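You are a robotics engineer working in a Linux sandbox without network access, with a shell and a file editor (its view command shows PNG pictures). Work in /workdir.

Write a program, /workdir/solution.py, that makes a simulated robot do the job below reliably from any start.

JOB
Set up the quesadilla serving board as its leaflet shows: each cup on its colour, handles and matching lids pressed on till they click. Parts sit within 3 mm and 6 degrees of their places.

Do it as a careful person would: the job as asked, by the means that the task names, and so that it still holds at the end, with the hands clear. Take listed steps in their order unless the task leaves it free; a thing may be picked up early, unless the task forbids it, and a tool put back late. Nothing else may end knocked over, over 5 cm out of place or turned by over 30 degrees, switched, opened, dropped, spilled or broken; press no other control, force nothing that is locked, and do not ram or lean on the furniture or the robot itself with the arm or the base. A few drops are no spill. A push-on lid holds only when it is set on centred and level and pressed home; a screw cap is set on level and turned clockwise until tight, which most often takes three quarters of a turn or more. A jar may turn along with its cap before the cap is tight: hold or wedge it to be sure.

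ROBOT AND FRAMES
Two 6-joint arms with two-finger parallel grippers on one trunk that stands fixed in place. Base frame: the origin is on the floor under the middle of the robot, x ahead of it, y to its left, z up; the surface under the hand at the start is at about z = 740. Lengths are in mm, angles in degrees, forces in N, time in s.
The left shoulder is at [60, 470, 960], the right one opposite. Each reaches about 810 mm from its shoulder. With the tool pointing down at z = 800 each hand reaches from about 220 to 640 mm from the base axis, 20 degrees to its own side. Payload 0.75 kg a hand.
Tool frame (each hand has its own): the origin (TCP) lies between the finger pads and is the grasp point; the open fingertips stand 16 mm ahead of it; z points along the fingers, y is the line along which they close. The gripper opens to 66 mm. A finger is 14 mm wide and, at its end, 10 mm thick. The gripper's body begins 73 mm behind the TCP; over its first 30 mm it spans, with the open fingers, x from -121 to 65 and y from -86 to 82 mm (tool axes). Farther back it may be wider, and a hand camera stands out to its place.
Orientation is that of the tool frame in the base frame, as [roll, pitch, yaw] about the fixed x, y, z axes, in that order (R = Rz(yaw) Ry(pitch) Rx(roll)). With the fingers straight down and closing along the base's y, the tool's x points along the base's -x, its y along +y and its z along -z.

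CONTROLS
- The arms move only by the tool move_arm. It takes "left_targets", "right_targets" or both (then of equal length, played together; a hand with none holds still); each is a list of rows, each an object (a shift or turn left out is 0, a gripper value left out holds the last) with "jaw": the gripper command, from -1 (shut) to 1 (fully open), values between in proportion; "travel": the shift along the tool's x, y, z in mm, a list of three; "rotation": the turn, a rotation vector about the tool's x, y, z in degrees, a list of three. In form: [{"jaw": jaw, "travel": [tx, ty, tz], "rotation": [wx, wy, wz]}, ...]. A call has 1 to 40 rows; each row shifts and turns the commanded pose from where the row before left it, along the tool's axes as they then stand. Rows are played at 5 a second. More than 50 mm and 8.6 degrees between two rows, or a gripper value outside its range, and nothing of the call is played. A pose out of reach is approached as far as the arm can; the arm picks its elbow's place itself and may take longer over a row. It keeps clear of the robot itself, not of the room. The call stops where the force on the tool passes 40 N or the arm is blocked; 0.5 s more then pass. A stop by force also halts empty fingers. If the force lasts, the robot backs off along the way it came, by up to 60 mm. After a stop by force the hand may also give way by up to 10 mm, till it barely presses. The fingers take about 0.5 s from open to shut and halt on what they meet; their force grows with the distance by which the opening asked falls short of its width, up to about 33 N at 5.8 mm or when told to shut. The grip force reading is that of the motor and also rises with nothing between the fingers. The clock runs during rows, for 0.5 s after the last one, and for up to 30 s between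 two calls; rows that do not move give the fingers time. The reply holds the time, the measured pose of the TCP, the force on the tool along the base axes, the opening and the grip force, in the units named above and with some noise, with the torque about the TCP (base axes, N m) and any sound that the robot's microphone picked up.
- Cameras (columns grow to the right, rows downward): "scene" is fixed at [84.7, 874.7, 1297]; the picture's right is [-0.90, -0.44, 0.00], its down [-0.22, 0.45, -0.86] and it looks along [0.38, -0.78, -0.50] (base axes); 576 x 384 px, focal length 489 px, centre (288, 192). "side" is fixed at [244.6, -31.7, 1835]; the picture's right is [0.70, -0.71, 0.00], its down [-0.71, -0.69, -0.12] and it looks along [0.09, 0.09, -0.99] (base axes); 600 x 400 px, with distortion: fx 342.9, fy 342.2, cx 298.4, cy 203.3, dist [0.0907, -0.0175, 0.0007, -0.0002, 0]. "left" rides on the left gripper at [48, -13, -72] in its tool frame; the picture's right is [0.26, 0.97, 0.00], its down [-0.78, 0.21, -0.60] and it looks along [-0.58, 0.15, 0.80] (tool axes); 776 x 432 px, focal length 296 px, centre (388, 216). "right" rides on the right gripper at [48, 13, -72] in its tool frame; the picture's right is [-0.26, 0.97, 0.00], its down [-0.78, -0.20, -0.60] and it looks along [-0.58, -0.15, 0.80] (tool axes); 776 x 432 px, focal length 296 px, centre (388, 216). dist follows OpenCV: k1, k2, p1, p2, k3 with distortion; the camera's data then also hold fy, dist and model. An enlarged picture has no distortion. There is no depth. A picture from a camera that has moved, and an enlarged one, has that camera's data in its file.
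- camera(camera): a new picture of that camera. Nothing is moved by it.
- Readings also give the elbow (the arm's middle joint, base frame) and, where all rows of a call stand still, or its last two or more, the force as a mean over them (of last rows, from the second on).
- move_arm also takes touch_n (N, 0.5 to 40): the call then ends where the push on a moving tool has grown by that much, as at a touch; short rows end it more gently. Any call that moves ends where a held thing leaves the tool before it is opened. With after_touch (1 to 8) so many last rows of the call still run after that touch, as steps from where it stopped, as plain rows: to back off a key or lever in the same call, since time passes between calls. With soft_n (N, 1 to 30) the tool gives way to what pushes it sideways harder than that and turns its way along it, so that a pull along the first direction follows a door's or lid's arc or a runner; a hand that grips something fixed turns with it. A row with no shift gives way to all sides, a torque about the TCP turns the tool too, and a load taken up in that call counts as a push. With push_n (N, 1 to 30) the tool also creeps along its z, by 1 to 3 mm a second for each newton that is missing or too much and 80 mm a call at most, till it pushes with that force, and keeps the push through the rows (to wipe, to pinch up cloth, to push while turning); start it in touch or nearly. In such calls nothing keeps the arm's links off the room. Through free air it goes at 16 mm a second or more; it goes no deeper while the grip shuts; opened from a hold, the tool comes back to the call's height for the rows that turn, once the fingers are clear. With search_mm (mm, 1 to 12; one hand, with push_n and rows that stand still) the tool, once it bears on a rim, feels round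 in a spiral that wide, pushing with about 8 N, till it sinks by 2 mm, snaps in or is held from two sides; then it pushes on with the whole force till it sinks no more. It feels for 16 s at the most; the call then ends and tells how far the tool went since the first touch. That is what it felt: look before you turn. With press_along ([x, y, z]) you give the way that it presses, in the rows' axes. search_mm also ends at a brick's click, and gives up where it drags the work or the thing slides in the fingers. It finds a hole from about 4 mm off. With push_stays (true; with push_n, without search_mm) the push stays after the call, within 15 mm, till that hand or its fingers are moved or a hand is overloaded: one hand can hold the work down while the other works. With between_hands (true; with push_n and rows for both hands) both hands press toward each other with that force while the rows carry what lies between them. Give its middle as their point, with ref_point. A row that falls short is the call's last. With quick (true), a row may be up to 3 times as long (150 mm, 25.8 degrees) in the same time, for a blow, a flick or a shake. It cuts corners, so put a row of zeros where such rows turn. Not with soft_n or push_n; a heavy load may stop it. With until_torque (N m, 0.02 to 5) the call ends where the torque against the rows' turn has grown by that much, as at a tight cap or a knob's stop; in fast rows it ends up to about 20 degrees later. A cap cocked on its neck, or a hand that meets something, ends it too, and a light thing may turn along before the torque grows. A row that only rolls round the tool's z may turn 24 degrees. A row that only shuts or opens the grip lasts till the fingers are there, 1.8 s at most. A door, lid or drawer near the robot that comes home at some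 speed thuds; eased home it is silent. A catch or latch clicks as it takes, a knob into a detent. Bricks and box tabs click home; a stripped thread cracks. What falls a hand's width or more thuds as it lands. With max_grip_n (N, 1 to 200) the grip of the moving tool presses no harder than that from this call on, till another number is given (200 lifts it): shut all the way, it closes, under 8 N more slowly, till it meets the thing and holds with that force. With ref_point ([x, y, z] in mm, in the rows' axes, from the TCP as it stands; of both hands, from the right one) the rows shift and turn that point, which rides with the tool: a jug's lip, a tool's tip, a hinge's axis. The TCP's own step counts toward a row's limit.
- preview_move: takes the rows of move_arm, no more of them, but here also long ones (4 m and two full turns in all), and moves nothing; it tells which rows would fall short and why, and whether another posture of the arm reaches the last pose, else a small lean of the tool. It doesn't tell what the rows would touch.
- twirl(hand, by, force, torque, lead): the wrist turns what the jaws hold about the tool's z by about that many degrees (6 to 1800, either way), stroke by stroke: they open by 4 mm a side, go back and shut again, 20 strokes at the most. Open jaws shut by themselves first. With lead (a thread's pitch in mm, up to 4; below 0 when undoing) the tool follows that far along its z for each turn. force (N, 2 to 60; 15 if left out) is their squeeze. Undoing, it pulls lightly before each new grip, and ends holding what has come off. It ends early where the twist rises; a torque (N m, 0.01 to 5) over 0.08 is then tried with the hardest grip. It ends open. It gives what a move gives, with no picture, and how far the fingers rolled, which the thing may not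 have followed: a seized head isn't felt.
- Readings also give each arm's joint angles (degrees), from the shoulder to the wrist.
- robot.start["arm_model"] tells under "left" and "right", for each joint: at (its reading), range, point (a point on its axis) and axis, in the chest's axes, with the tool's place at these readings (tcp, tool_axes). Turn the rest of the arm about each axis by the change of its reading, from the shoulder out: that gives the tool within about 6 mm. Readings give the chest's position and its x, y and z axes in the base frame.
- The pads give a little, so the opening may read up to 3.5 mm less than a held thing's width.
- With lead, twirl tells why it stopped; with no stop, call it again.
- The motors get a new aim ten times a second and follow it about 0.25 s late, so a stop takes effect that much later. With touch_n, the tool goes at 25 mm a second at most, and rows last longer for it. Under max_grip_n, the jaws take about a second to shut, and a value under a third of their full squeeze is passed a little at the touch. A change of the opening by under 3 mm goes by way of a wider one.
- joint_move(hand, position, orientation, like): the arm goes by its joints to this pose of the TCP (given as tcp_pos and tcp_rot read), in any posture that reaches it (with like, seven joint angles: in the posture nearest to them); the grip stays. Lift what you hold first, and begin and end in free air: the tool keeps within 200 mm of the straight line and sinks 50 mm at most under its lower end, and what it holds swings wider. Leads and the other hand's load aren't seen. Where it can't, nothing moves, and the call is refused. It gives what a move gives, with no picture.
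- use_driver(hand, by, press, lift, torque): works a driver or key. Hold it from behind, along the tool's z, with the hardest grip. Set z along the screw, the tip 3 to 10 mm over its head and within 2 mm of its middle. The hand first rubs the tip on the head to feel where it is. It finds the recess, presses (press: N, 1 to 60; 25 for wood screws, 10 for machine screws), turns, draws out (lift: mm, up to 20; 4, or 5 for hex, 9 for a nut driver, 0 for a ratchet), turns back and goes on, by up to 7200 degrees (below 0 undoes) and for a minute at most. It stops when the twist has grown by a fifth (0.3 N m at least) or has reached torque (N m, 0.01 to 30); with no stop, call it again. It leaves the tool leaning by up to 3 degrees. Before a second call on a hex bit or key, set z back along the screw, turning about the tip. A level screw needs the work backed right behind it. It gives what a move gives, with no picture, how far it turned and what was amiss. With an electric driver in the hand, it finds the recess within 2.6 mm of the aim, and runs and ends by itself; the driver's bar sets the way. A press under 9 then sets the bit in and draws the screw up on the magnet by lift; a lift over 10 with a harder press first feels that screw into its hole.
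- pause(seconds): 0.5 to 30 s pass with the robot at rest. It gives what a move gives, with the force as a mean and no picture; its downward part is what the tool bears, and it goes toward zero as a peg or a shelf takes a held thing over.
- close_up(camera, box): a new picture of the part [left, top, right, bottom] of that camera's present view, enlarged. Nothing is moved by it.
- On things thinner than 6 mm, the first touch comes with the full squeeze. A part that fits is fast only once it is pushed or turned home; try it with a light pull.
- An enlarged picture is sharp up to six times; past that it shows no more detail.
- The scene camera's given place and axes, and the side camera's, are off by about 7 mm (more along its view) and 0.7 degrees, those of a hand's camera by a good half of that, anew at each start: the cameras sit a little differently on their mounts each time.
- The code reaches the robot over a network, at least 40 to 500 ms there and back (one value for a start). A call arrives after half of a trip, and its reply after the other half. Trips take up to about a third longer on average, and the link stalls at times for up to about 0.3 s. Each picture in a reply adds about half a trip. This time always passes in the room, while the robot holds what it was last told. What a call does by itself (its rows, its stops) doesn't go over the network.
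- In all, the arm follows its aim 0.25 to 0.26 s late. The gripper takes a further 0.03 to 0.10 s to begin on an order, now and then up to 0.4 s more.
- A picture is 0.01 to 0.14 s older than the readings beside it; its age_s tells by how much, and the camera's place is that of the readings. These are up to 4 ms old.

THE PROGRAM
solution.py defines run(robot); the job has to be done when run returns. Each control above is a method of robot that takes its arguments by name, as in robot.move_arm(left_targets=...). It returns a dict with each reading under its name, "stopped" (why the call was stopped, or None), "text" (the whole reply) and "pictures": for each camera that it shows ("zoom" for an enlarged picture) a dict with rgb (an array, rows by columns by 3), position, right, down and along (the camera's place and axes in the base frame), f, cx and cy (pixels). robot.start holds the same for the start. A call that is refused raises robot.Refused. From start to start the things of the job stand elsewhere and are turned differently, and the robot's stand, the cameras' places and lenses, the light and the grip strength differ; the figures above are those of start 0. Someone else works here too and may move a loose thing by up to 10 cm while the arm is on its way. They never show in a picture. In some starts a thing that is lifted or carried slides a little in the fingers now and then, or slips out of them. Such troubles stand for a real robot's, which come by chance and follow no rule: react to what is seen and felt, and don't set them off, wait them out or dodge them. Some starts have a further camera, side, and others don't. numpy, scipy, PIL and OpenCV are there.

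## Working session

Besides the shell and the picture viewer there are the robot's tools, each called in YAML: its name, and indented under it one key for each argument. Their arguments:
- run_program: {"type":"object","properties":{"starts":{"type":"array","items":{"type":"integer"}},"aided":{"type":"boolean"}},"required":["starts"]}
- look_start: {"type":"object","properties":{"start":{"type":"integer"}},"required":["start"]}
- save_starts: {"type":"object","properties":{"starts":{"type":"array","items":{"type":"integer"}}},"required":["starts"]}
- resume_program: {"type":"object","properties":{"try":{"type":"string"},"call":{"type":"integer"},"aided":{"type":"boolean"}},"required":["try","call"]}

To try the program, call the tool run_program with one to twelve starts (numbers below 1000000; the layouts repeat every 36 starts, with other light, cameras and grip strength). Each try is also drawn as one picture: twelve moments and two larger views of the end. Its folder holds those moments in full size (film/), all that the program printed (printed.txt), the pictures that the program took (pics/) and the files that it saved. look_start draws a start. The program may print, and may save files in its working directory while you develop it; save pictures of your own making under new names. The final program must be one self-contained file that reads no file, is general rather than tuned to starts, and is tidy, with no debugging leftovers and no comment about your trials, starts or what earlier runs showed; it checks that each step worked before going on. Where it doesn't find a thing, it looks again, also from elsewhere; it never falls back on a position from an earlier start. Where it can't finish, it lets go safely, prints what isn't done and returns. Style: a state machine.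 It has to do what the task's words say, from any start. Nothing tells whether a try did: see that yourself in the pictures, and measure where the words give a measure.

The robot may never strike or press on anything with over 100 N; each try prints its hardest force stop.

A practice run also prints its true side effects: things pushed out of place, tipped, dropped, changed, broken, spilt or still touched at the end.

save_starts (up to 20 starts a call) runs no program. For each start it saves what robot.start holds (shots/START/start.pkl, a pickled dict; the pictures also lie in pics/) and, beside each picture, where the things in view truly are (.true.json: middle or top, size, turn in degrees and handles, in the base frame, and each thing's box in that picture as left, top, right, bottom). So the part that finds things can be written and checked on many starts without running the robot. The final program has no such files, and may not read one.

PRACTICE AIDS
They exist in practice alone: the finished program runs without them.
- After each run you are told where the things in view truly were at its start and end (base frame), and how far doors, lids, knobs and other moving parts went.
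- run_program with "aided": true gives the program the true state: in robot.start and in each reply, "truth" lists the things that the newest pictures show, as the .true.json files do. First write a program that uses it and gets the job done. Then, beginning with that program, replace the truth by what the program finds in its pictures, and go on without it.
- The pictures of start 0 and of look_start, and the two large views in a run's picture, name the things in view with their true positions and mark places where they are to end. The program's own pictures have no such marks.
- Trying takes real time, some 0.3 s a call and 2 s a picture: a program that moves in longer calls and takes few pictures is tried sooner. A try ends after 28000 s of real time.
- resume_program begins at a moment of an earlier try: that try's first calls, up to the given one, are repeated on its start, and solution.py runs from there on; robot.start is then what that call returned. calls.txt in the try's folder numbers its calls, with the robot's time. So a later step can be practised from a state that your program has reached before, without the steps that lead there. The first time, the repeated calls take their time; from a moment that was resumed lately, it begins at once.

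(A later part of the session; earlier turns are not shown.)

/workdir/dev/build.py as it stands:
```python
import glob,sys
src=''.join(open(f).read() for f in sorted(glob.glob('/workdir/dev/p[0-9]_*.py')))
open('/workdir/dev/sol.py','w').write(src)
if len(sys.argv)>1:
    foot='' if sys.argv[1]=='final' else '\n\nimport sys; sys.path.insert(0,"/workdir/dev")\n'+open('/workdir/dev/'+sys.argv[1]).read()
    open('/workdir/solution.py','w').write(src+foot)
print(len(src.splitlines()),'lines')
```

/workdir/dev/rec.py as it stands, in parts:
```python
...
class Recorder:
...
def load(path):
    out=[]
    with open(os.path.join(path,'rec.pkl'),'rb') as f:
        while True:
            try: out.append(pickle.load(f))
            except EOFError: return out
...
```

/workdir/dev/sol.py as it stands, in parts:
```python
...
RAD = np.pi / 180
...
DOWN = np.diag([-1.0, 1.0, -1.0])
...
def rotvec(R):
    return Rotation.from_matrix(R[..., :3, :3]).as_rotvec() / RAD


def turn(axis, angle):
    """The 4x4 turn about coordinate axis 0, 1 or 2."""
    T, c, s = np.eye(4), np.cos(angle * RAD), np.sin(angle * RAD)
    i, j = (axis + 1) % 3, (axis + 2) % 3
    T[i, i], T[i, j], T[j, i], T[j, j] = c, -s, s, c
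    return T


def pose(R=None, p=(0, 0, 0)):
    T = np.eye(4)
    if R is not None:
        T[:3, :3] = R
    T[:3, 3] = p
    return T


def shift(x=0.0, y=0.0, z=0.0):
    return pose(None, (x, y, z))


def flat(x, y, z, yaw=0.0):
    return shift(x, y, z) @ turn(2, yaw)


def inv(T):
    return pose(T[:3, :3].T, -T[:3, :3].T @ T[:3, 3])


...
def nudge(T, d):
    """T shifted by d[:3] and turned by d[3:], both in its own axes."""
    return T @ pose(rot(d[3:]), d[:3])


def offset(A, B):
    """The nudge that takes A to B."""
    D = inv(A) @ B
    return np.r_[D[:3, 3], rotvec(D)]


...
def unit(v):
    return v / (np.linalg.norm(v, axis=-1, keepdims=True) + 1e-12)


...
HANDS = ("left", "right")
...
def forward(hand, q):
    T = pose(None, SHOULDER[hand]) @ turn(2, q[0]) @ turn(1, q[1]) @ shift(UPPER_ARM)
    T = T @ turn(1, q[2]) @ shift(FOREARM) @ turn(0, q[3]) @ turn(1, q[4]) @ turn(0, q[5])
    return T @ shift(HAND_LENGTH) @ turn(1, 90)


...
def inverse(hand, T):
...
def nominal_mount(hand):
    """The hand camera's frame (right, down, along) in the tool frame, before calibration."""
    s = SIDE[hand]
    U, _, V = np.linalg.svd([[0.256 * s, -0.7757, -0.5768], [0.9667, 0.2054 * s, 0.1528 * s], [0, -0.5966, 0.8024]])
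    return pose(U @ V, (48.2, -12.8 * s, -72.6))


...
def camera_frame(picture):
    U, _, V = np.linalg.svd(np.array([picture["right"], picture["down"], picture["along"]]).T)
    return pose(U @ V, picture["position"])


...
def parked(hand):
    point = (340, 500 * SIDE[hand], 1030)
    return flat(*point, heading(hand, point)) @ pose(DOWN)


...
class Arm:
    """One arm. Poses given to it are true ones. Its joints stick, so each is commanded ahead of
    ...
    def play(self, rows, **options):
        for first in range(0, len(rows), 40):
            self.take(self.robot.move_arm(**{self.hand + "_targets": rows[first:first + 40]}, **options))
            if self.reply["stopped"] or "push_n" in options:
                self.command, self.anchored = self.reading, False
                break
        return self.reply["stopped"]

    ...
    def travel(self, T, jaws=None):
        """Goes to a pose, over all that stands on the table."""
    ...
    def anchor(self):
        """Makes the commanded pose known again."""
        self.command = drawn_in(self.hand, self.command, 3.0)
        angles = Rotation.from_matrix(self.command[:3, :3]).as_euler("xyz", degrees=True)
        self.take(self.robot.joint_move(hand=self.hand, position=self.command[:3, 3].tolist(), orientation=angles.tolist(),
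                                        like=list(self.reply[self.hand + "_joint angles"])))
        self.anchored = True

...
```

View /tmp/m.png

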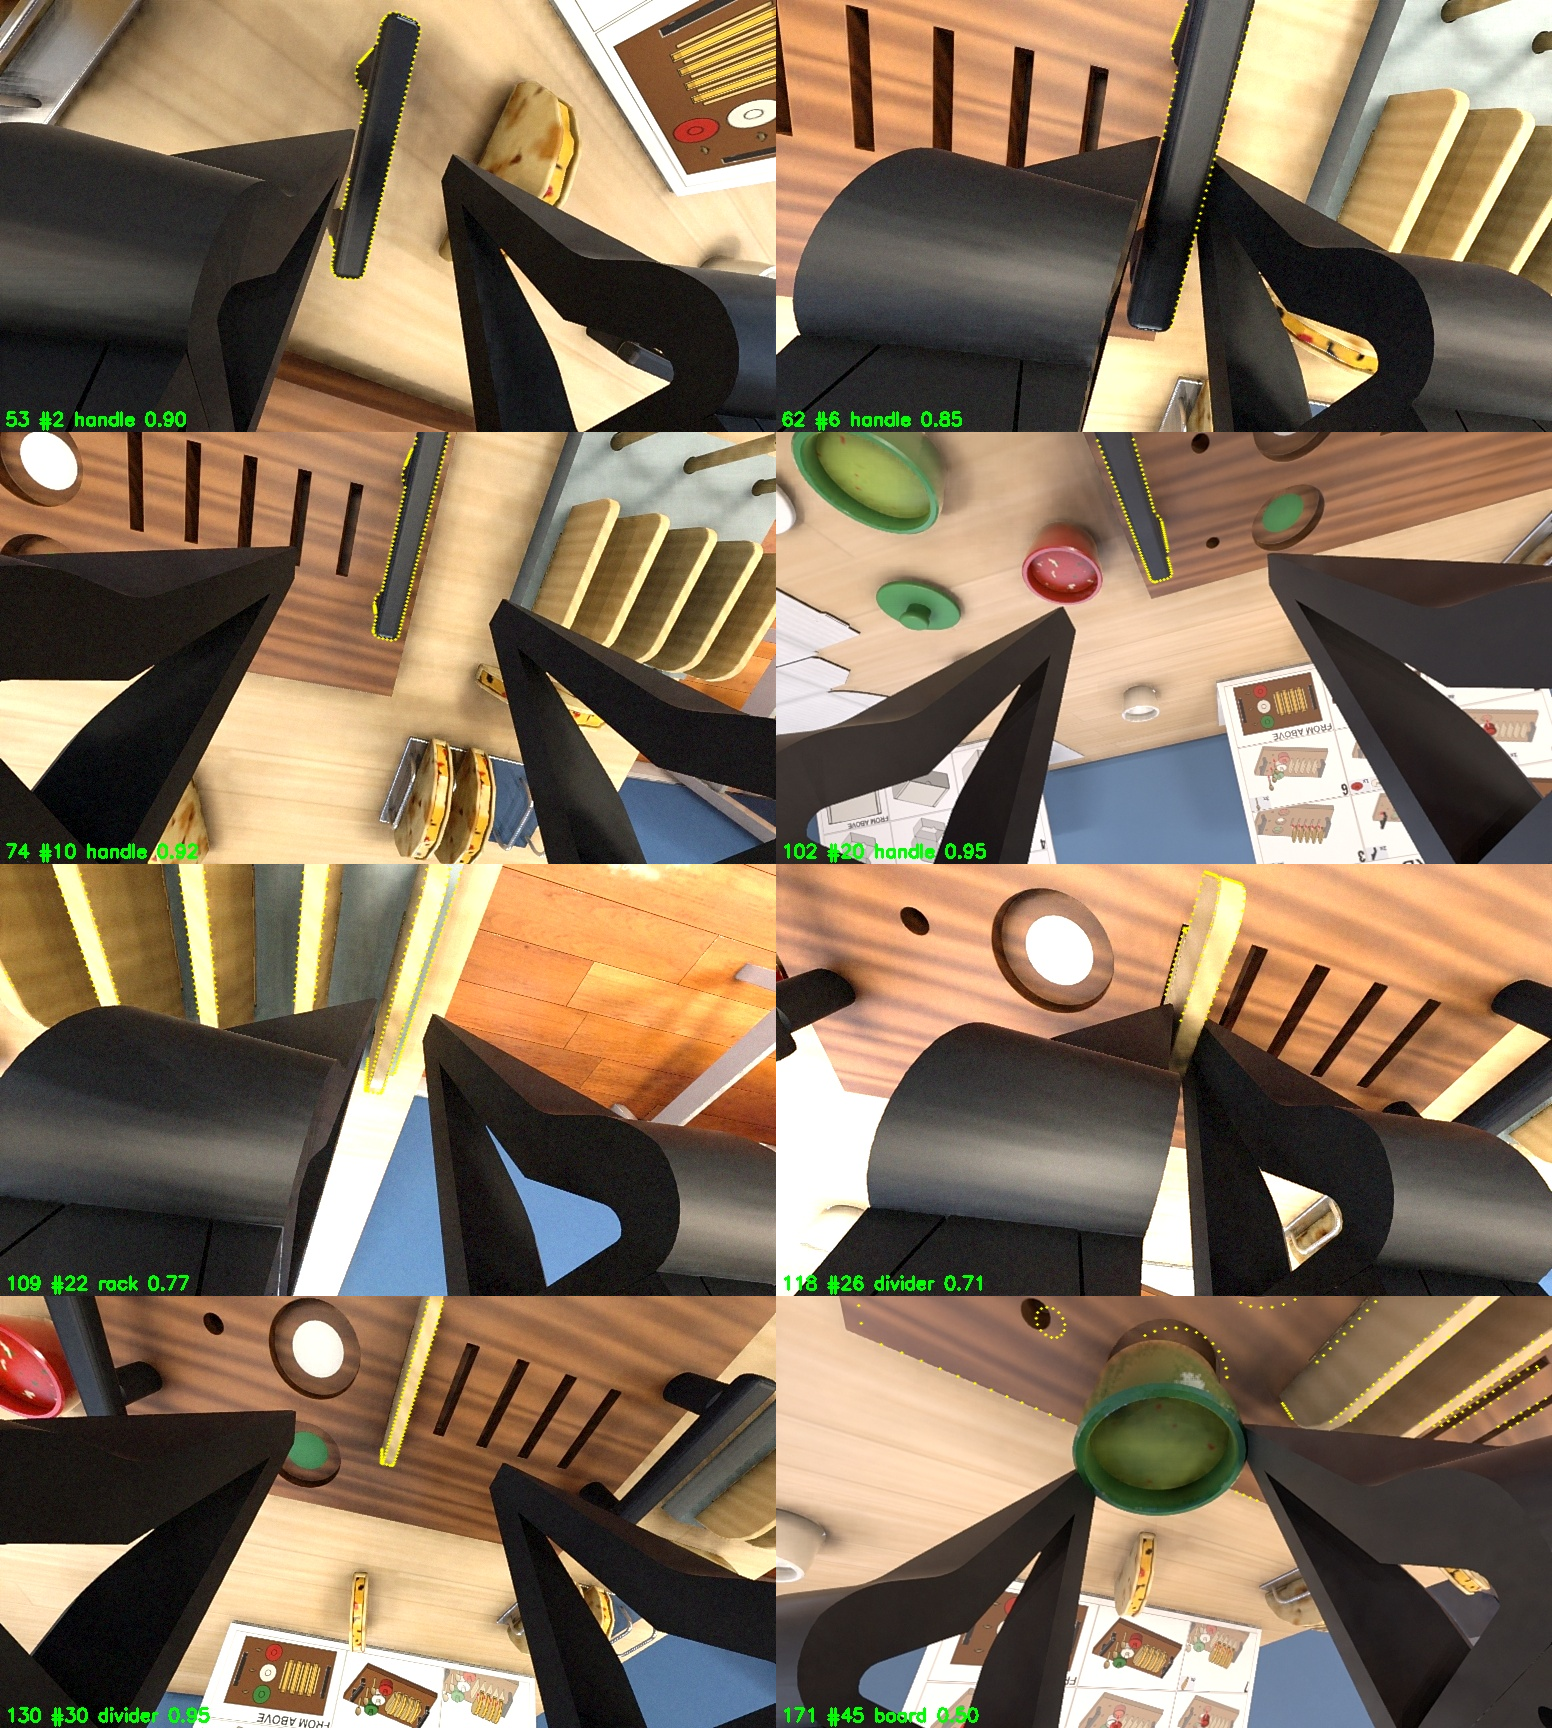

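```bash
cd /workdir/dev; cat > joints.py <<'E'
import sys; import rec; from sol import *
np.set_printoptions(suppress=True,precision=2,linewidth=220,floatmode='fixed',sign=' ')
def P(r,h): return pose(Rotation.from_euler('xyz',r[h+'_tcp_rot'],degrees=True).as_matrix(),r[h+'_tcp_pos'])
def extract(path):
    log=rec.load(path); cmd={h:None for h in HANDS}; last={h:P(log[0][2],h) for h in HANDS}; out=[]; n=0; tprev=0
    for name,k,r in log[1:]:
        if isinstance(r,str): continue
        n+=1
        if name=='joint_move':
            h=k['hand']; cmd[h]=pose(Rotation.from_euler('xyz',k['orientation'],degrees=True).as_matrix(),k['position']); last[h]=P(r,h)
        if name=='move_arm':
            h='left' if 'left_targets' in k else 'right'
            if cmd[h] is not None:
                traj=[inverse(h,cmd[h])]
                for row in k[h+'_targets']:
                    cmd[h]=nudge(cmd[h],np.r_[row.get('travel',[0,0,0]),row.get('rotation',[0,0,0])]); traj.append(inverse(h,cmd[h]))
                if r['stopped'] or 'push_n' in k: cmd[h]=P(r,h)
                else: out.append(dict(n=n,h=h,traj=np.array(traj),q0=inverse(h,last[h]),q1=inverse(h,P(r,h)),op=r[h+'_opening'],F=np.array(r[h+'_contact_force']),ja=r[h+'_joint angles']))
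            last[h]=P(r,h)
        if name=='camera' and k['camera'] in HANDS:
            h=k['camera']; T=camera_frame(r['pictures'][h])@inv(nominal_mount(h))
            if out and out[-1]['h']==h: out[-1]['q2']=inverse(h,T)
    return out
if __name__=='__main__':
    out=extract(sys.argv[1]); a,b=int(sys.argv[2]),int(sys.argv[3])
    for o in out:
        if a<=o['n']<=b:
            print(o['n'],o['h'][0],'%2d'%len(o['traj']),'q',o['q1'][1:3].round(0),'dcmd',o['traj'][-1]-o['traj'][0],'dq',o['q1']-o['q0'],'lag',o['traj'][-1]-o['q1'])
E
python joints.py ../runs/010_start9 49 124
```

```text
49 r 19 q [-94.00 100.00] dcmd [ -29.34  -22.40   10.79  -14.07   17.48 -108.35] dq [ -28.86  -22.78   10.50  -14.49   17.23 -107.32] lag [-0.42 -1.36  0.02  0.22  0.05 -0.52]
50 l 30 q [-23.00  33.00] dcmd [-39.48  71.57 -66.48  17.33 -23.59 114.54] dq [-39.13  70.91 -66.30  17.46 -23.27 114.93] lag [-0.23 -0.69  0.02  0.02 -0.21 -0.29]
52 l  6 q [-15.00  25.00] dcmd [-0.57  7.34 -8.10 -0.68 -1.28  1.26] dq [-0.58  7.46 -7.98 -0.78 -0.88  1.07] lag [-0.22 -0.81 -0.10  0.12 -0.61 -0.10]
54 l  5 q [-14.00  27.00] dcmd [-0.03  1.72  1.12  0.81 -2.11 -1.19] dq [-0.07  0.81  2.15  0.53 -3.13 -0.84] lag [-0.18  0.09 -1.12  0.40  0.41 -0.45]
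55 l  6 q [-13.00  28.00] dcmd [ 0.33  1.37 -0.11  0.48  0.22 -0.35] dq [-0.10  1.54  0.43  0.88 -0.11 -1.04] lag [ 0.25 -0.08 -1.66  0.00  0.73  0.25]
56 l  3 q [-13.00  28.00] dcmd [ 0.00  0.00  0.00  0.00  0.00  0.00] dq [ 0.03 -0.04  0.09 -0.03 -0.08  0.13] lag [ 0.22 -0.04 -1.75  0.04  0.81  0.12]
57 l  9 q [-15.00  26.00] dcmd [-0.00 -5.33 -0.12 -0.82  4.46  1.48] dq [ 0.12 -2.34 -1.31 -0.60  5.46  1.42] lag [ 0.10 -3.03 -0.56 -0.18 -0.20  0.18]
59 l 38 q [-34.00  56.00] dcmd [   3.28  -16.56   30.62  -27.88   24.89 -142.28] dq [   3.20  -19.05   29.91  -27.97   24.90 -142.39] lag [ 0.19 -0.54  0.15 -0.09 -0.20  0.29]
61 l  6 q [-34.00  58.00] dcmd [ 0.03  0.89  2.09 -0.24 -3.13  0.75] dq [ 0.15  0.70  2.27 -0.01 -3.21  1.08] lag [ 0.07 -0.35 -0.04 -0.32 -0.12 -0.04]
63 l  4 q [-33.00  58.00] dcmd [-0.33  0.83 -0.02 -0.45 -0.65  0.18] dq [-0.13  0.89 -0.00 -0.59 -0.38  0.02] lag [-0.12 -0.42 -0.06 -0.18 -0.38  0.12]
64 l  4 q [-33.00  59.00] dcmd [ 0.36  0.13  0.22  0.32 -0.49 -0.07] dq [ 0.10  0.15  0.03  0.08 -0.69  0.14] lag [ 0.14 -0.44  0.13  0.06 -0.19 -0.10]
65 l  4 q [-33.00  59.00] dcmd [-0.30  0.12  0.19  0.05  0.02 -0.18] dq [-0.13  0.09  0.03  0.32 -0.07 -0.21] lag [-0.03 -0.40  0.30 -0.20 -0.10 -0.07]
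66 l  4 q [-32.00  59.00] dcmd [ 0.26  0.18  0.20 -0.25 -0.18  0.09] dq [ 0.24  0.06  0.42 -0.41 -0.45 -0.19] lag [-0.01 -0.28  0.08 -0.04  0.18  0.21]
68 l  6 q [-32.00  59.00] dcmd [-0.17  0.58 -0.77 -0.04 -0.01  0.36] dq [ 0.00  0.34 -0.33 -0.05  0.19  0.10] lag [-0.19 -0.04 -0.36 -0.03 -0.02  0.47]
71 l  3 q [-31.00  59.00] dcmd [ 0.00  0.00  0.00  0.00  0.00  0.00] dq [ 0.04  0.04 -0.07 -0.07  0.22  0.03] lag [-0.04 -0.04  0.07  0.07 -0.22 -0.03]
72 l 10 q [-35.00  51.00] dcmd [ 0.75 -5.91 -7.68  0.10 10.59 -1.44] dq [ 0.61 -3.79 -8.12  0.02 10.38 -1.36] lag [ 0.11 -2.15  0.51  0.16 -0.01 -0.11]
73 l  3 q [-35.00  50.00] dcmd [ 0.00  0.00  0.00  0.00  0.00  0.00] dq [-0.03 -0.06 -0.31  0.26  0.27 -0.08] lag [ 0.14 -2.09  0.82 -0.09 -0.28 -0.03]
75 l  3 q [-35.00  50.00] dcmd [-0.00 -0.00  0.00  0.00  0.00 -0.00] dq [-0.01 -0.00 -0.12  0.04  0.03 -0.03] lag [ 0.15 -2.09  0.95 -0.13 -0.31  0.01]
77 l 16 q [-95.00 100.00] dcmd [ 37.12 -58.26  48.74  10.84  -7.92  27.46] dq [ 37.17 -59.40  48.81  10.57  -7.70  27.81] lag [ 0.02 -0.93  0.11  0.12 -0.46 -0.27]
78 r 23 q [-27.00  41.00] dcmd [ 34.33  67.55 -59.23   9.44 -31.60 -73.96] dq [ 33.92  67.26 -59.31   9.52 -31.09 -74.06] lag [-0.00 -1.06  0.10  0.14 -0.45 -0.41]
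80 r  6 q [-20.00  34.00] dcmd [ 0.23  6.37 -6.88 -0.09 -1.67  1.29] dq [ 0.10  6.72 -6.50 -0.01 -1.55  0.72] lag [ 0.13 -1.41 -0.28  0.05 -0.57  0.16]
82 r  5 q [-19.00  36.00] dcmd [ 0.15  1.29  1.76  0.13 -2.14 -1.28] dq [ 0.18  0.85  1.76  0.14 -2.88 -0.95] lag [ 0.10 -0.97 -0.29  0.04  0.17 -0.17]
83 r  6 q [-18.00  35.00] dcmd [-0.03  0.92 -0.42 -0.03 -0.02  0.47] dq [ 0.04  1.39 -0.54 -0.06  0.31  0.59] lag [ 0.04 -1.45 -0.17  0.08 -0.16 -0.29]
84 r  3 q [-18.00  35.00] dcmd [ 0.00  0.00  0.00  0.00  0.00  0.00] dq [-0.02 -0.11  0.07  0.10 -0.15 -0.14] lag [ 0.06 -1.34 -0.24 -0.02 -0.00 -0.15]
85 r  9 q [-19.00  35.00] dcmd [-0.00 -3.98 -1.04 -0.57  4.80  0.88] dq [ 0.01 -1.68 -0.22 -0.60  4.37  0.94] lag [ 0.05 -3.64 -1.06  0.01  0.43 -0.21]
87 r 31 q [-45.00  73.00] dcmd [ 21.91 -23.02  38.92 -24.22  -2.79 132.54] dq [ 21.63 -26.00  37.86 -23.32  -1.95 131.59] lag [ 0.33 -0.66  0.01 -0.89 -0.41  0.73]
89 r  6 q [-43.00  74.00] dcmd [ 0.20  2.35  0.83 -1.71 -2.73  1.68] dq [ 0.14  2.44  0.92 -1.59 -3.36  1.73] lag [ 0.39 -0.75 -0.07 -1.01  0.21  0.68]
91 r  3 q [-42.00  74.00] dcmd [ 0.16  0.58  0.01 -0.50  0.43  0.47] dq [ 0.27  0.69  0.02 -0.72  0.45  0.61] lag [ 0.28 -0.86 -0.08 -0.79  0.19  0.54]
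92 r  4 q [-42.00  74.00] dcmd [-0.76  0.09  0.07  0.95 -0.57 -0.69] dq [-0.47  0.22  0.02  0.56 -0.03 -0.09] lag [-0.01 -1.00 -0.04 -0.39 -0.35 -0.06]
93 r  5 q [-42.00  74.00] dcmd [ 0.65  0.02  0.04 -0.85 -0.74  0.72] dq [ 0.24  0.10 -0.12 -0.50 -0.34  0.16] lag [ 0.39 -1.07  0.13 -0.74 -0.75  0.51]
94 r  4 q [-42.00  74.00] dcmd [ 0.11  0.16  0.24 -0.01 -0.60  0.04] dq [ 0.23 -0.05  0.21 -0.17 -1.25  0.04] lag [ 0.27 -0.87  0.15 -0.59 -0.10  0.52]
96 r  7 q [-42.00  74.00] dcmd [-0.40  0.60  0.14  0.19  0.38  0.23] dq [-0.02  0.06 -0.09  0.02  0.16  0.34] lag [-0.11 -0.33  0.38 -0.42  0.12  0.41]
99 r  3 q [-42.00  76.00] dcmd [ 0.00  0.00  0.00  0.00  0.00  0.00] dq [ 0.00 -0.04  0.10  0.01 -0.13  0.10] lag [-0.00  0.04 -0.10 -0.01  0.13 -0.10]
100 r 10 q [-50.00  75.00] dcmd [  1.23 -10.27  -1.73   1.83   8.40  -2.53] dq [ 1.01 -8.72 -1.49  1.70  8.30 -2.48] lag [ 0.21 -1.50 -0.34  0.12  0.23 -0.15]
101 r  3 q [-50.00  75.00] dcmd [ 0.00  0.00  0.00  0.00  0.00  0.00] dq [-0.03 -0.03 -0.11  0.42  0.06 -0.59] lag [ 0.25 -1.47 -0.23 -0.30  0.17  0.44]
103 r  3 q [-50.00  75.00] dcmd [ 0.00  0.00 -0.00  0.00  0.00 -0.00] dq [ 0.02 -0.06 -0.04 -0.07 -0.01  0.13] lag [ 0.22 -1.42 -0.19 -0.23  0.18  0.31]
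105 r 18 q [-95.00 100.00] dcmd [-58.46 -43.99  24.65  17.13  30.96 -62.67] dq [-57.69 -44.27  25.61  16.86  30.55 -61.71] lag [-0.55 -1.20 -1.03  0.02  0.53 -0.63]
106 l 12 q [-64.00 100.00] dcmd [-13.28  31.70   0.01   0.29 -29.20  -6.46] dq [-13.45  30.65   0.45   0.07 -29.36  -6.78] lag [ 0.19  0.12 -0.34  0.34 -0.31  0.05]
108 l  7 q [-58.00 102.00] dcmd [-1.31  6.11  1.89  0.22 -8.54 -0.36] dq [-1.19  6.11  1.63  0.18 -8.20  0.09] lag [ 0.07  0.12 -0.08  0.38 -0.65 -0.39]
110 l  5 q [-56.00 103.00] dcmd [-0.15  2.51  0.99  0.02 -3.57 -0.35] dq [-0.19  2.48  1.05  0.15 -3.71 -0.28] lag [ 0.11  0.16 -0.14  0.25 -0.51 -0.46]
111 l  5 q [-55.00 103.00] dcmd [-0.04  0.76  0.01 -0.55 -0.66 -0.06] dq [-0.03  0.51  0.27 -0.50 -0.74 -0.05] lag [ 0.10  0.40 -0.41  0.21 -0.43 -0.47]
112 l  3 q [-55.00 103.00] dcmd [ 0.00  0.00  0.00  0.00  0.00  0.00] dq [-0.04  0.04  0.04  0.14 -0.07 -0.14] lag [ 0.14  0.36 -0.45  0.07 -0.36 -0.34]
113 l  9 q [-61.00 103.00] dcmd [ 0.00 -7.85 -1.42  0.37  7.32 -0.20] dq [-0.05 -5.90 -0.51 -0.06  6.78 -0.24] lag [ 0.19 -1.59 -1.36  0.50  0.18 -0.29]
115 l 23 q [-28.00  41.00] dcmd [-40.61  34.54 -60.41   0.76  28.36 -41.87] dq [-40.69  33.37 -62.10   0.69  29.38 -41.78] lag [ 0.26 -0.42  0.33  0.57 -0.84 -0.38]
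117 l  4 q [-27.00  42.00] dcmd [-0.22  0.41  1.12  0.10 -2.17 -0.40] dq [-0.16  0.27  1.50  0.15 -2.49 -0.73] lag [ 0.20 -0.28 -0.05  0.52 -0.52 -0.04]
119 l  3 q [-27.00  42.00] dcmd [ 0.16  0.46 -1.13 -0.02 -0.60  0.25] dq [ 0.04  0.34 -0.02 -0.10 -0.89  0.07] lag [ 0.31 -0.16 -1.16  0.60 -0.23  0.14]
120 l  5 q [-27.00  43.00] dcmd [ 0.11  0.28  1.39  0.04  0.42  0.40] dq [ 0.06  0.01  1.31 -0.01 -0.10  0.61] lag [ 0.37  0.11 -1.08  0.64  0.29 -0.08]
121 l  5 q [-26.00  43.00] dcmd [ 0.05  0.38 -1.05  0.13 -0.56 -0.17] dq [ 0.02  0.40 -0.69  0.26 -0.34 -0.26] lag [ 0.40  0.09 -1.45  0.51  0.07  0.01]
122 l  3 q [-26.00  42.00] dcmd [ 0.03  0.10 -0.22 -0.44  0.33 -0.04] dq [ 0.02  0.28 -0.57 -0.08  0.35  0.03] lag [ 0.41 -0.09 -1.10  0.15  0.05 -0.06]
124 l  6 q [-26.00  42.00] dcmd [ 0.01  0.18  0.60 -0.06 -0.77 -0.00] dq [ 0.03 -0.06  0.19 -0.05 -0.49  0.04] lag [ 0.39  0.15 -0.68  0.14 -0.23 -0.10]
```

```bash
cd /workdir/dev; cat > /tmp/a.py <<'E'
import sys; sys.path.insert(0,'/workdir/dev')
from joints import *
out=extract('/workdir/runs/010_start9')
for o in out:
    if o['n'] in (52,54,55,56,57,117,119,120,121,122,124,146,147,148,149):
        print(o['n'],'ja',o['ja'],'mine',o['q1'], 'cam',o.get('q2'),'F',o['F'])
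        for j in (1,2,4): print('   j',j,'cmd-q0',o['traj'][:,j]-o['q0'][j],'q1-q0 %.2f'%(o['q1'][j]-o['q0'][j]))
E
python /tmp/a.py; grep -E "^(5[2-7]|11[7-9]|12[0-4]) " ../runs/010_start9/calls.txt
```

```text
52 ja [33.5, 63.5, 0.0, 36.1, -14.4, 61.8, -115.1] mine [-33.51 -15.30  24.96  14.34  61.74 115.07] cam [-33.50 -15.27  24.85  14.32  61.81 114.98] F [-9.60  6.80  1.10]
   j 1 cmd-q0 [-0.69  1.54  3.99  6.65  6.65  6.65] q1-q0 7.46
   j 2 cmd-q0 [ 0.02 -2.92 -5.27 -8.08 -8.08 -8.08] q1-q0 -7.98
   j 4 cmd-q0 [-0.21 -0.97 -1.34 -1.49 -1.49 -1.49] q1-q0 -0.88
54 ja [33.6, 64.2, 0.0, 38.5, -15.0, 58.6, -114.2] mine [-33.58 -14.49  27.11  14.87  58.61 114.22] cam None F [ 1.40 -1.10  1.70]
   j 1 cmd-q0 [-0.81 -0.25  0.31  0.90  0.90] q1-q0 0.81
   j 2 cmd-q0 [-0.10  0.34  0.73  1.02  1.02] q1-q0 2.15
   j 4 cmd-q0 [-0.61 -1.30 -2.03 -2.72 -2.72] q1-q0 -3.13
55 ja [33.7, 65.8, 0.0, 38.8, -15.9, 58.5, -113.2] mine [-33.67 -12.95  27.53  15.75  58.50 113.18] cam None F [-5.60  3.40  2.00]
   j 1 cmd-q0 [ 0.09  0.43  0.77  1.11  1.46  1.46] q1-q0 1.54
   j 2 cmd-q0 [-1.12 -0.39 -0.66 -0.94 -1.23 -1.23] q1-q0 0.43
   j 4 cmd-q0 [ 0.41  0.22  0.35  0.48  0.62  0.62] q1-q0 -0.11
56 ja [33.7, 65.8, 0.0, 38.8, -15.9, 58.5, -113.2] mine [-33.64 -12.99  27.62  15.72  58.42 113.31] cam None F [-3.30  1.00  3.00]
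   j 1 cmd-q0 [-0.08 -0.08 -0.08] q1-q0 -0.04
   j 2 cmd-q0 [-1.66 -1.66 -1.66] q1-q0 0.09
   j 4 cmd-q0 [ 0.73  0.73  0.73] q1-q0 -0.08
57 ja [33.5, 63.5, 0.0, 37.5, -15.2, 63.9, -114.7] mine [-33.52 -15.33  26.31  15.11  63.88 114.73] cam [-33.52 -15.38  26.35  15.15  63.85 114.61] F [ 1.90 -0.30 -3.10]
   j 1 cmd-q0 [-0.04 -1.74 -2.11 -2.48 -2.84 -3.75 -4.59 -5.36 -5.36] q1-q0 -2.34
   j 2 cmd-q0 [-1.75 -0.96 -0.94 -0.93 -0.95 -1.20 -1.46 -1.87 -1.87] q1-q0 -1.31
   j 4 cmd-q0 [ 0.81  1.06  1.40  1.74  2.10  3.09  4.15  5.27  5.27] q1-q0 5.46
117 ja [48.0, 51.6, 0.0, 53.3, 1.9, 77.6, 49.8] mine [-48.04 -27.23  42.13  -1.90  77.56 -49.78] cam [-48.05 -27.37  42.43  -1.87  77.34 -49.88] F [ 0.90 -2.20  1.10]
   j 1 cmd-q0 [-0.42 -0.26 -0.01 -0.01] q1-q0 0.27
   j 2 cmd-q0 [ 0.33  1.00  1.45  1.45] q1-q0 1.50
   j 4 cmd-q0 [-0.84 -2.02 -3.01 -3.01] q1-q0 -2.49
119 ja [48.0, 51.9, 0.0, 53.2, 2.1, 76.8, 49.6] mine [-48.00 -26.89  42.11  -2.00  76.67 -49.70] cam None F [-6.90  6.50  1.10]
   j 1 cmd-q0 [-0.28  0.18  0.18] q1-q0 0.34
   j 2 cmd-q0 [-0.05 -1.18 -1.18] q1-q0 -0.02
   j 4 cmd-q0 [-0.52 -1.12 -1.12] q1-q0 -0.89
120 ja [47.9, 51.9, 0.0, 54.6, 2.0, 76.7, 49.0] mine [-47.94 -26.88  43.42  -2.01  76.58 -49.09] cam None F [ 1.30 -1.20  1.80]
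   j 1 cmd-q0 [-0.16 -0.07  0.02  0.12  0.12] q1-q0 0.01
   j 2 cmd-q0 [-1.16  0.05  0.14  0.23  0.23] q1-q0 1.31
   j 4 cmd-q0 [-0.23 -0.21  0.18  0.20  0.20] q1-q0 -0.10
121 ja [47.9, 52.3, 0.0, 53.9, 1.8, 76.3, 49.2] mine [-47.92 -26.48  42.73  -1.75  76.24 -49.35] cam None F [-3.00  3.60  1.10]
   j 1 cmd-q0 [ 0.11  0.23  0.36  0.49  0.49] q1-q0 0.40
   j 2 cmd-q0 [-1.08 -1.48 -1.81 -2.13 -2.13] q1-q0 -0.69
   j 4 cmd-q0 [ 0.29  0.28  0.26 -0.26 -0.26] q1-q0 -0.34
122 ja [47.9, 52.5, 0.0, 53.4, 1.9, 76.6, 49.2] mine [-47.90 -26.20  42.17  -1.82  76.59 -49.32] cam [-47.91 -26.39  42.45  -1.81  76.38 -49.38] F [-6.20  8.00  0.90]
   j 1 cmd-q0 [ 0.09  0.19  0.19] q1-q0 0.28
   j 2 cmd-q0 [-1.45 -1.66 -1.66] q1-q0 -0.57
   j 4 cmd-q0 [ 0.07  0.40  0.40] q1-q0 0.35
124 ja [47.9, 52.6, 0.0, 53.5, 1.9, 76.2, 49.2] mine [-47.88 -26.26  42.36  -1.87  76.10 -49.28] cam [-47.73 -25.82  44.83  -2.20  72.60 -49.25] F [ 1.20 -0.20  1.10]
   j 1 cmd-q0 [-0.09 -0.15 -0.07  0.01  0.09  0.09] q1-q0 -0.06
   j 2 cmd-q0 [-1.10 -0.74 -0.66 -0.58 -0.49 -0.49] q1-q0 0.19
   j 4 cmd-q0 [ 0.05 -0.26 -0.41 -0.57 -0.72 -0.72] q1-q0 -0.49
146 ja [45.3, 47.0, 0.0, 64.3, 3.1, 71.3, 46.4] mine [-45.27 -31.82  53.18  -3.03  71.16 -46.43] cam None F [-6.00  6.00  0.00]
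   j 1 cmd-q0 [-0.38  0.73  0.73] q1-q0 0.57
   j 2 cmd-q0 [-0.12 -2.26 -2.26] q1-q0 -0.43
   j 4 cmd-q0 [-0.21  1.42  1.42] q1-q0 0.42
147 ja [45.3, 48.0, 0.0, 62.7, 3.1, 72.3, 46.7] mine [-45.29 -30.79  51.53  -2.98  72.26 -46.80] cam None F [-5.40  6.10  0.20]
   j 1 cmd-q0 [ 0.16  0.52  0.88  0.88] q1-q0 1.03
   j 2 cmd-q0 [-1.84 -2.27 -2.76 -2.76] q1-q0 -1.65
   j 4 cmd-q0 [ 1.01  1.18  1.36  1.36] q1-q0 1.10
148 ja [45.3, 48.0, 0.0, 63.6, 3.4, 71.6, 46.7] mine [-45.25 -30.83  52.50  -3.45  71.45 -46.76] cam None F [ 5.00 -5.80 -1.20]
   j 1 cmd-q0 [-0.15 -2.01 -2.10 -2.10] q1-q0 -0.05
   j 2 cmd-q0 [-1.11  0.26  0.61  0.61] q1-q0 0.97
   j 4 cmd-q0 [ 0.26 -0.68 -1.15 -1.15] q1-q0 -0.80
149 ja [45.2, 48.0, 0.0, 62.9, 3.2, 71.1, 46.4] mine [-45.27 -30.83  51.78  -3.16  71.00 -46.51] cam [-45.26 -30.90  51.92  -3.15  70.85 -46.50] F [-1.90  0.90 -2.00]
   j 1 cmd-q0 [-2.05 -2.06 -2.06 -2.06] q1-q0 -0.00
   j 2 cmd-q0 [-0.36 -1.21 -1.31 -1.31] q1-q0 -0.72
   j 4 cmd-q0 [-0.34 -0.50 -0.66 -0.66] q1-q0 -0.45
52 125.0 s move_arm
53 125.0 s camera
54 126.7 s move_arm
55 128.2 s move_arm
56 129.4 s move_arm
57 131.6 s move_arm
117 230.9 s move_arm
118 231.0 s camera
119 232.4 s move_arm
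120 233.8 s move_arm
121 235.2 s move_arm
122 236.2 s move_arm
123 236.2 s camera
124 237.9 s move_arm
```

```bash
cd /workdir/dev; python - <<'E'
s=open('joints.py').read()
s=s.replace("ja=r[h+'_joint angles']))","ja=r[h+'_joint angles'],M=np.array(r[h+'_ft_torque']),T=P(r,h),C=cmd[h],rows=k[h+'_targets']))")
s=s.replace("if __name__","""def jac(h,q):
    T=forward(h,q); J=[]
    for j in range(6):
        d=np.zeros(6); d[j]=.01; U=forward(h,q+d); J.append(np.r_[(U-T)[:3,3]/1000,rotvec(U@inv(T))*RAD]/(.01*RAD))
    return np.array(J).T
if __name__""")
open('joints.py','w').write(s)
E
cat > /tmp/a.py <<'E'
import sys; sys.path.insert(0,'/workdir/dev')
from joints import *
out=extract('/workdir/runs/010_start9')
for o in out:
    if o['h']=='left' and (o['n']<67 or 105<o['n']<150) and o['n']>30:
        tau=jac(o['h'],o['q1']).T@np.r_[o['F'],o['M']]
        print(o['n'],'q',o['q1'][1:3].round(),'dq',(o['q1']-o['q0'])[[0,1,2,4]],'lag',(o['traj'][-1]-o['q1'])[[0,1,2,4]],'tau',-tau[[0,1,2,4]],'dx',(o['T']-o['C'])[:3,3])
E
python /tmp/a.py
```

```text
50 q [-23.00  33.00] dq [-39.13  70.91 -66.30 -23.27] lag [-0.23 -0.69  0.02 -0.21] tau [ 0.37  1.30  0.85  0.18] dx [-0.40  3.37 -7.78]
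52 q [-15.00  25.00] dq [-0.58  7.46 -7.98 -0.88] lag [-0.22 -0.81 -0.10 -0.61] tau [-0.77 -1.07 -2.34 -2.15] dx [ -2.58   4.57 -10.73]
54 q [-14.00  27.00] dq [-0.07  0.81  2.15 -3.13] lag [-0.18  0.09 -1.12  0.41] tau [ 0.12  1.28  0.92  0.30] dx [-2.46  2.43 -5.87]
55 q [-13.00  28.00] dq [-0.10  1.54  0.43 -0.11] lag [ 0.25 -0.08 -1.66  0.73] tau [-0.08  0.11 -0.94 -1.05] dx [ -6.00   0.06 -10.43]
56 q [-13.00  28.00] dq [ 0.03 -0.04  0.09 -0.08] lag [ 0.22 -0.04 -1.75  0.81] tau [ 0.49  1.32  0.20 -0.43] dx [ -5.90   0.26 -10.43]
57 q [-15.00  26.00] dq [ 0.12 -2.34 -1.31  5.46] lag [ 0.10 -3.03 -0.56 -0.20] tau [-0.38 -1.58 -0.53  0.30] dx [ -9.00   5.30 -37.76]
59 q [-34.00  56.00] dq [  3.20 -19.05  29.91  24.90] lag [ 0.19 -0.54  0.15 -0.20] tau [-0.01  0.77  0.70  0.09] dx [-1.65 -0.47 -3.63]
61 q [-34.00  58.00] dq [ 0.15  0.70  2.27 -3.21] lag [ 0.07 -0.35 -0.04 -0.12] tau [-0.07  0.79  0.52 -0.07] dx [-1.11  1.25 -3.04]
63 q [-33.00  58.00] dq [-0.13  0.89 -0.00 -0.38] lag [-0.12 -0.42 -0.06 -0.38] tau [-0.12 -0.23 -0.52 -0.40] dx [-1.45  2.67 -3.24]
64 q [-33.00  59.00] dq [ 0.10  0.15  0.03 -0.69] lag [ 0.14 -0.44  0.13 -0.19] tau [-0.16  0.35  0.48  0.15] dx [-1.61 -0.59 -2.80]
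65 q [-33.00  59.00] dq [-0.13  0.09  0.03 -0.07] lag [-0.03 -0.40  0.30 -0.10] tau [-0.06  0.55  0.00 -0.29] dx [ 0.69  0.71 -2.20]
66 q [-32.00  59.00] dq [ 0.24  0.06  0.42 -0.45] lag [-0.01 -0.28  0.08  0.18] tau [-0.13  0.27 -0.34 -0.16] dx [ 0.36  0.07 -2.19]
106 q [-64.00 100.00] dq [-13.45  30.65   0.45 -29.36] lag [ 0.19  0.12 -0.34 -0.31] tau [-0.07  0.69  0.79  0.10] dx [-3.27 -1.89 -0.55]
108 q [-58.00 102.00] dq [-1.19  6.11  1.63 -8.20] lag [ 0.07  0.12 -0.08 -0.65] tau [ 0.00  0.61  0.57  0.01] dx [-2.67 -1.18  0.60]
110 q [-56.00 103.00] dq [-0.19  2.48  1.05 -3.71] lag [ 0.11  0.16 -0.14 -0.51] tau [-0.16  1.43  1.33  0.25] dx [-2.52 -1.08  0.59]
111 q [-55.00 103.00] dq [-0.03  0.51  0.27 -0.74] lag [ 0.10  0.40 -0.41 -0.43] tau [ 0.21  0.89  0.62 -0.04] dx [-3.42 -0.77  1.26]
112 q [-55.00 103.00] dq [-0.04  0.04  0.04 -0.07] lag [ 0.14  0.36 -0.45 -0.36] tau [-0.39  1.40 -0.37 -0.52] dx [-3.62 -0.67  0.86]
113 q [-61.00 103.00] dq [-0.05 -5.90 -0.51  6.78] lag [ 0.19 -1.59 -1.36  0.18] tau [-0.01 -1.34 -0.72  0.19] dx [-12.38  -1.03 -15.55]
115 q [-28.00  41.00] dq [-40.69  33.37 -62.10  29.38] lag [ 0.26 -0.42  0.33 -0.84] tau [ 0.16  0.78  0.47 -0.01] dx [-4.89 -1.29 -2.28]
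117 q [-27.00  42.00] dq [-0.16  0.27  1.50 -2.49] lag [ 0.20 -0.28 -0.05 -0.52] tau [ 0.42  0.80  0.82  0.33] dx [-4.58 -0.45 -2.88]
119 q [-27.00  42.00] dq [ 0.04  0.34 -0.02 -0.89] lag [ 0.31 -0.16 -1.16 -0.23] tau [ 0.49 -0.83 -2.44 -2.02] dx [-8.32  1.59 -7.31]
120 q [-27.00  43.00] dq [ 0.06  0.01  1.31 -0.10] lag [ 0.37  0.11 -1.08  0.29] tau [-0.14  1.18  0.94  0.27] dx [-6.96 -0.83 -4.22]
121 q [-26.00  43.00] dq [ 0.02  0.40 -0.69 -0.34] lag [ 0.40  0.09 -1.45  0.07] tau [-0.10 -0.21 -1.15 -1.08] dx [-8.58  1.14 -6.23]
122 q [-26.00  42.00] dq [ 0.02  0.28 -0.57  0.35] lag [ 0.41 -0.09 -1.10  0.05] tau [-0.38 -0.87 -2.48 -1.90] dx [-6.97  1.00 -6.29]
124 q [-26.00  42.00] dq [ 0.03 -0.06  0.19 -0.49] lag [ 0.39  0.15 -0.68 -0.23] tau [-0.43  0.61  0.44  0.05] dx [-5.71 -0.04 -1.86]
127 q [-26.00  44.00] dq [-0.03  0.05 -0.15  0.18] lag [ 0.03 -0.05  0.15 -0.18] tau [-0.80 -1.03 -1.69 -1.01] dx [ 0.30  0.30  0.20]
128 q [-30.00  39.00] dq [ 0.07 -4.54 -5.80  9.42] lag [-0.06 -1.96  0.38 -0.12] tau [-0.02 -1.44 -0.62  0.23] dx [ -0.24   1.96 -17.15]
129 q [-30.00  39.00] dq [-0.02 -0.15 -0.11  0.25] lag [-0.03 -1.81  0.49 -0.38] tau [-0.02 -1.04 -0.31  0.34] dx [ -0.54   1.96 -15.15]
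131 q [-30.00  38.00] dq [-0.02 -0.01 -0.15  0.02] lag [-0.02 -1.80  0.64 -0.40] tau [ 0.14 -1.49 -0.57  0.28] dx [ -0.24   1.46 -14.25]
133 q [-63.00  98.00] dq [ 36.33 -32.60  58.76 -25.57] lag [ 0.23 -0.24  0.11 -0.29] tau [ 0.38  0.86  0.91  0.14] dx [-1.08 -1.76 -1.08]
135 q [-58.00 101.00] dq [-0.05  5.46  2.91 -8.24] lag [ 0.14 -0.07 -0.01 -0.06] tau [-0.04  0.75  0.69  0.07] dx [-0.60 -0.61 -0.52]
137 q [-55.00 102.00] dq [-0.07  2.96  0.60 -2.93] lag [ 0.00 -0.23 -0.05 -0.01] tau [-0.25  0.81  0.79  0.13] dx [-0.96  0.83 -1.70]
138 q [-54.00 102.00] dq [-0.11  0.69  0.09 -0.70] lag [-0.02 -0.37 -0.11 -0.05] tau [ 0.37  0.69  0.38 -0.12] dx [-1.90  1.10 -2.79]
139 q [-54.00 102.00] dq [-0.02  0.03 -0.01 -0.15] lag [ 0.00 -0.40 -0.10  0.10] tau [-0.51  2.07  1.42 -0.07] dx [-1.50  0.60 -2.99]
140 q [-60.00 100.00] dq [ 0.03 -5.70 -1.60  6.96] lag [-0.02 -1.90 -0.83  0.45] tau [-0.13 -0.86  0.08  0.48] dx [ -7.97   1.65 -16.01]
142 q [-33.00  52.00] dq [-34.01  26.28 -47.79  21.50] lag [-0.17 -0.41  0.12 -0.25] tau [-0.42  0.66  0.65  0.18] dx [ 0.11  1.72 -3.20]
144 q [-32.00  54.00] dq [ 0.29  0.91  1.39 -2.27] lag [ 0.05 -0.38 -0.12 -0.21] tau [ 0.10  0.76  0.46 -0.02] dx [-1.71  1.55 -4.07]
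146 q [-32.00  53.00] dq [ 0.05  0.57 -0.43  0.42] lag [ 0.09  0.16 -1.84  1.01] tau [ 0.08 -1.09 -2.46 -1.54] dx [-4.17  4.14 -7.44]
147 q [-31.00  52.00] dq [-0.02  1.03 -1.65  1.10] lag [ 0.11 -0.15 -1.11  0.26] tau [-0.16 -0.96 -2.29 -1.48] dx [-3.64  4.02 -6.85]
148 q [-31.00  53.00] dq [ 0.04 -0.05  0.97 -0.80] lag [ 0.07 -2.05 -0.36 -0.34] tau [ 0.19  0.41  1.93  1.42] dx [ -6.13   5.50 -20.85]
149 q [-31.00  52.00] dq [-0.02 -0.00 -0.72 -0.45] lag [ 0.09 -2.06 -0.59 -0.21] tau [ 0.39 -1.33 -1.11 -0.34] dx [ -7.14   5.32 -22.28]
```

```bash
cd /workdir/dev; cat > x2.py <<'E'
import rec
def run(robot):
    robot=rec.Recorder(robot); a=Arm(robot,'left'); r=Arm(robot,'right'); r.anchor(); r.travel(parked('right')); h='left'
    a.learn=lambda *x:None
    a.anchor(); T=flat(426,44,880,0)@pose(DOWN); a.travel(shift(z=40)@T); a.anchor()
    def to(C,n=1):
        rows=[]
        for P in [nudge(a.command,offset(a.command,C)*(i+1)/n) for i in range(n)]:
            s=offset(a.command,P); a.command=P; rows.append({'travel':s[:3].tolist(),'rotation':s[3:].tolist()})
        a.play(rows+[{}])
    def dq(j,d,n=1): q=inverse(h,a.command); q[j]+=d; to(forward(h,q),n)
    to(shift(z=-60)@a.command,6)
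    for i in range(5): to(shift(z=-1.5)@a.command)
    for i in range(8): dq(2,-.3)
    for i in range(8): dq(2,.3)
    for d in (-1.2,0,1.2,0,-1.2,1.2): dq(2,d)
    for d in (-2.4,2.4): dq(2,d,8)
    u=unit(np.array([366,-426,0.]))
    for d in (1,1,1,1,1,-1,-1,-1,-1,-1,-1): to(shift(*u*d)@a.command)
    for d in (.3,.3,.3,.3,-.3,-.3,-.3,-.3): dq(4,d)
    to(a.command@turn(2,9.6),40); to(a.command@turn(2,-9.6),2); to(shift(z=-9.6)@a.command,40)
E
python build.py x2.py
```

```text
1184 lines
```

run_program:
  starts: [9]

```text
start 9: the program ran to its end; ended at 81 s after 59 calls; force stops 0; side effects: none; picture: runs/011_start9/film.png
truly, at the start (base frame, mm): serving board middle [425.0, 54.0, 757.0], turned -90.0 degrees; divider middle [424.0, 418.0, 769.0], turned -91.0 degrees; divider middle [423.0, 388.0, 769.0], turned -91.0 degrees; divider middle [423.0, 358.0, 769.0], turned -91.0 degrees; divider middle [423.0, 328.0, 769.0], turned -91.0 degrees; divider middle [422.0, 298.0, 769.0], turned -91.0 degrees; dip spoon middle [344.0, 409.0, 786.0], turned -91.0 degrees; dip spoon middle [343.0, 359.0, 786.0], turned -91.0 degrees; dip spoon middle [342.0, 309.0, 786.0], turned -91.0 degrees; toasted quesadilla middle [504.0, 329.0, 766.0], turned 176.0 degrees; toasted quesadilla middle [664.0, 73.0, 766.0], turned 102.0 degrees; toasted quesadilla middle [616.0, 294.0, 770.0], turned -95.0 degrees; toasted quesadilla middle [614.0, 260.0, 770.0], turned -95.0 degrees; salsa cup middle [474.0, -155.0, 757.0], turned 87.0 degrees; sour cream cup middle [723.0, -178.0, 757.0], turned 117.0 degrees; guacamole cup middle [393.0, -208.0, 757.0], turned 129.0 degrees
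truly, at the end (base frame, mm): serving board middle [425.0, 54.0, 757.0], turned -90.0 degrees; divider middle [424.0, 418.0, 769.0], turned -91.0 degrees; divider middle [423.0, 388.0, 769.0], turned -91.0 degrees; divider middle [423.0, 358.0, 769.0], turned -91.0 degrees; divider middle [423.0, 328.0, 769.0], turned -91.0 degrees; divider middle [422.0, 298.0, 769.0], turned -91.0 degrees; dip spoon middle [344.0, 409.0, 786.0], turned -91.0 degrees; dip spoon middle [343.0, 359.0, 786.0], turned -91.0 degrees; dip spoon middle [342.0, 309.0, 786.0], turned -91.0 degrees; toasted quesadilla middle [504.0, 329.0, 766.0], turned 176.0 degrees; toasted quesadilla middle [664.0, 73.0, 766.0], turned 102.0 degrees; toasted quesadilla middle [616.0, 294.0, 770.0], turned -95.0 degrees; toasted quesadilla middle [614.0, 260.0, 770.0], turned -95.0 degrees; salsa cup middle [474.0, -155.0, 757.0], turned 87.0 degrees; sour cream cup middle [723.0, -178.0, 757.0], turned 117.0 degrees; guacamole cup middle [393.0, -208.0, 757.0], turned 129.0 degrees
```

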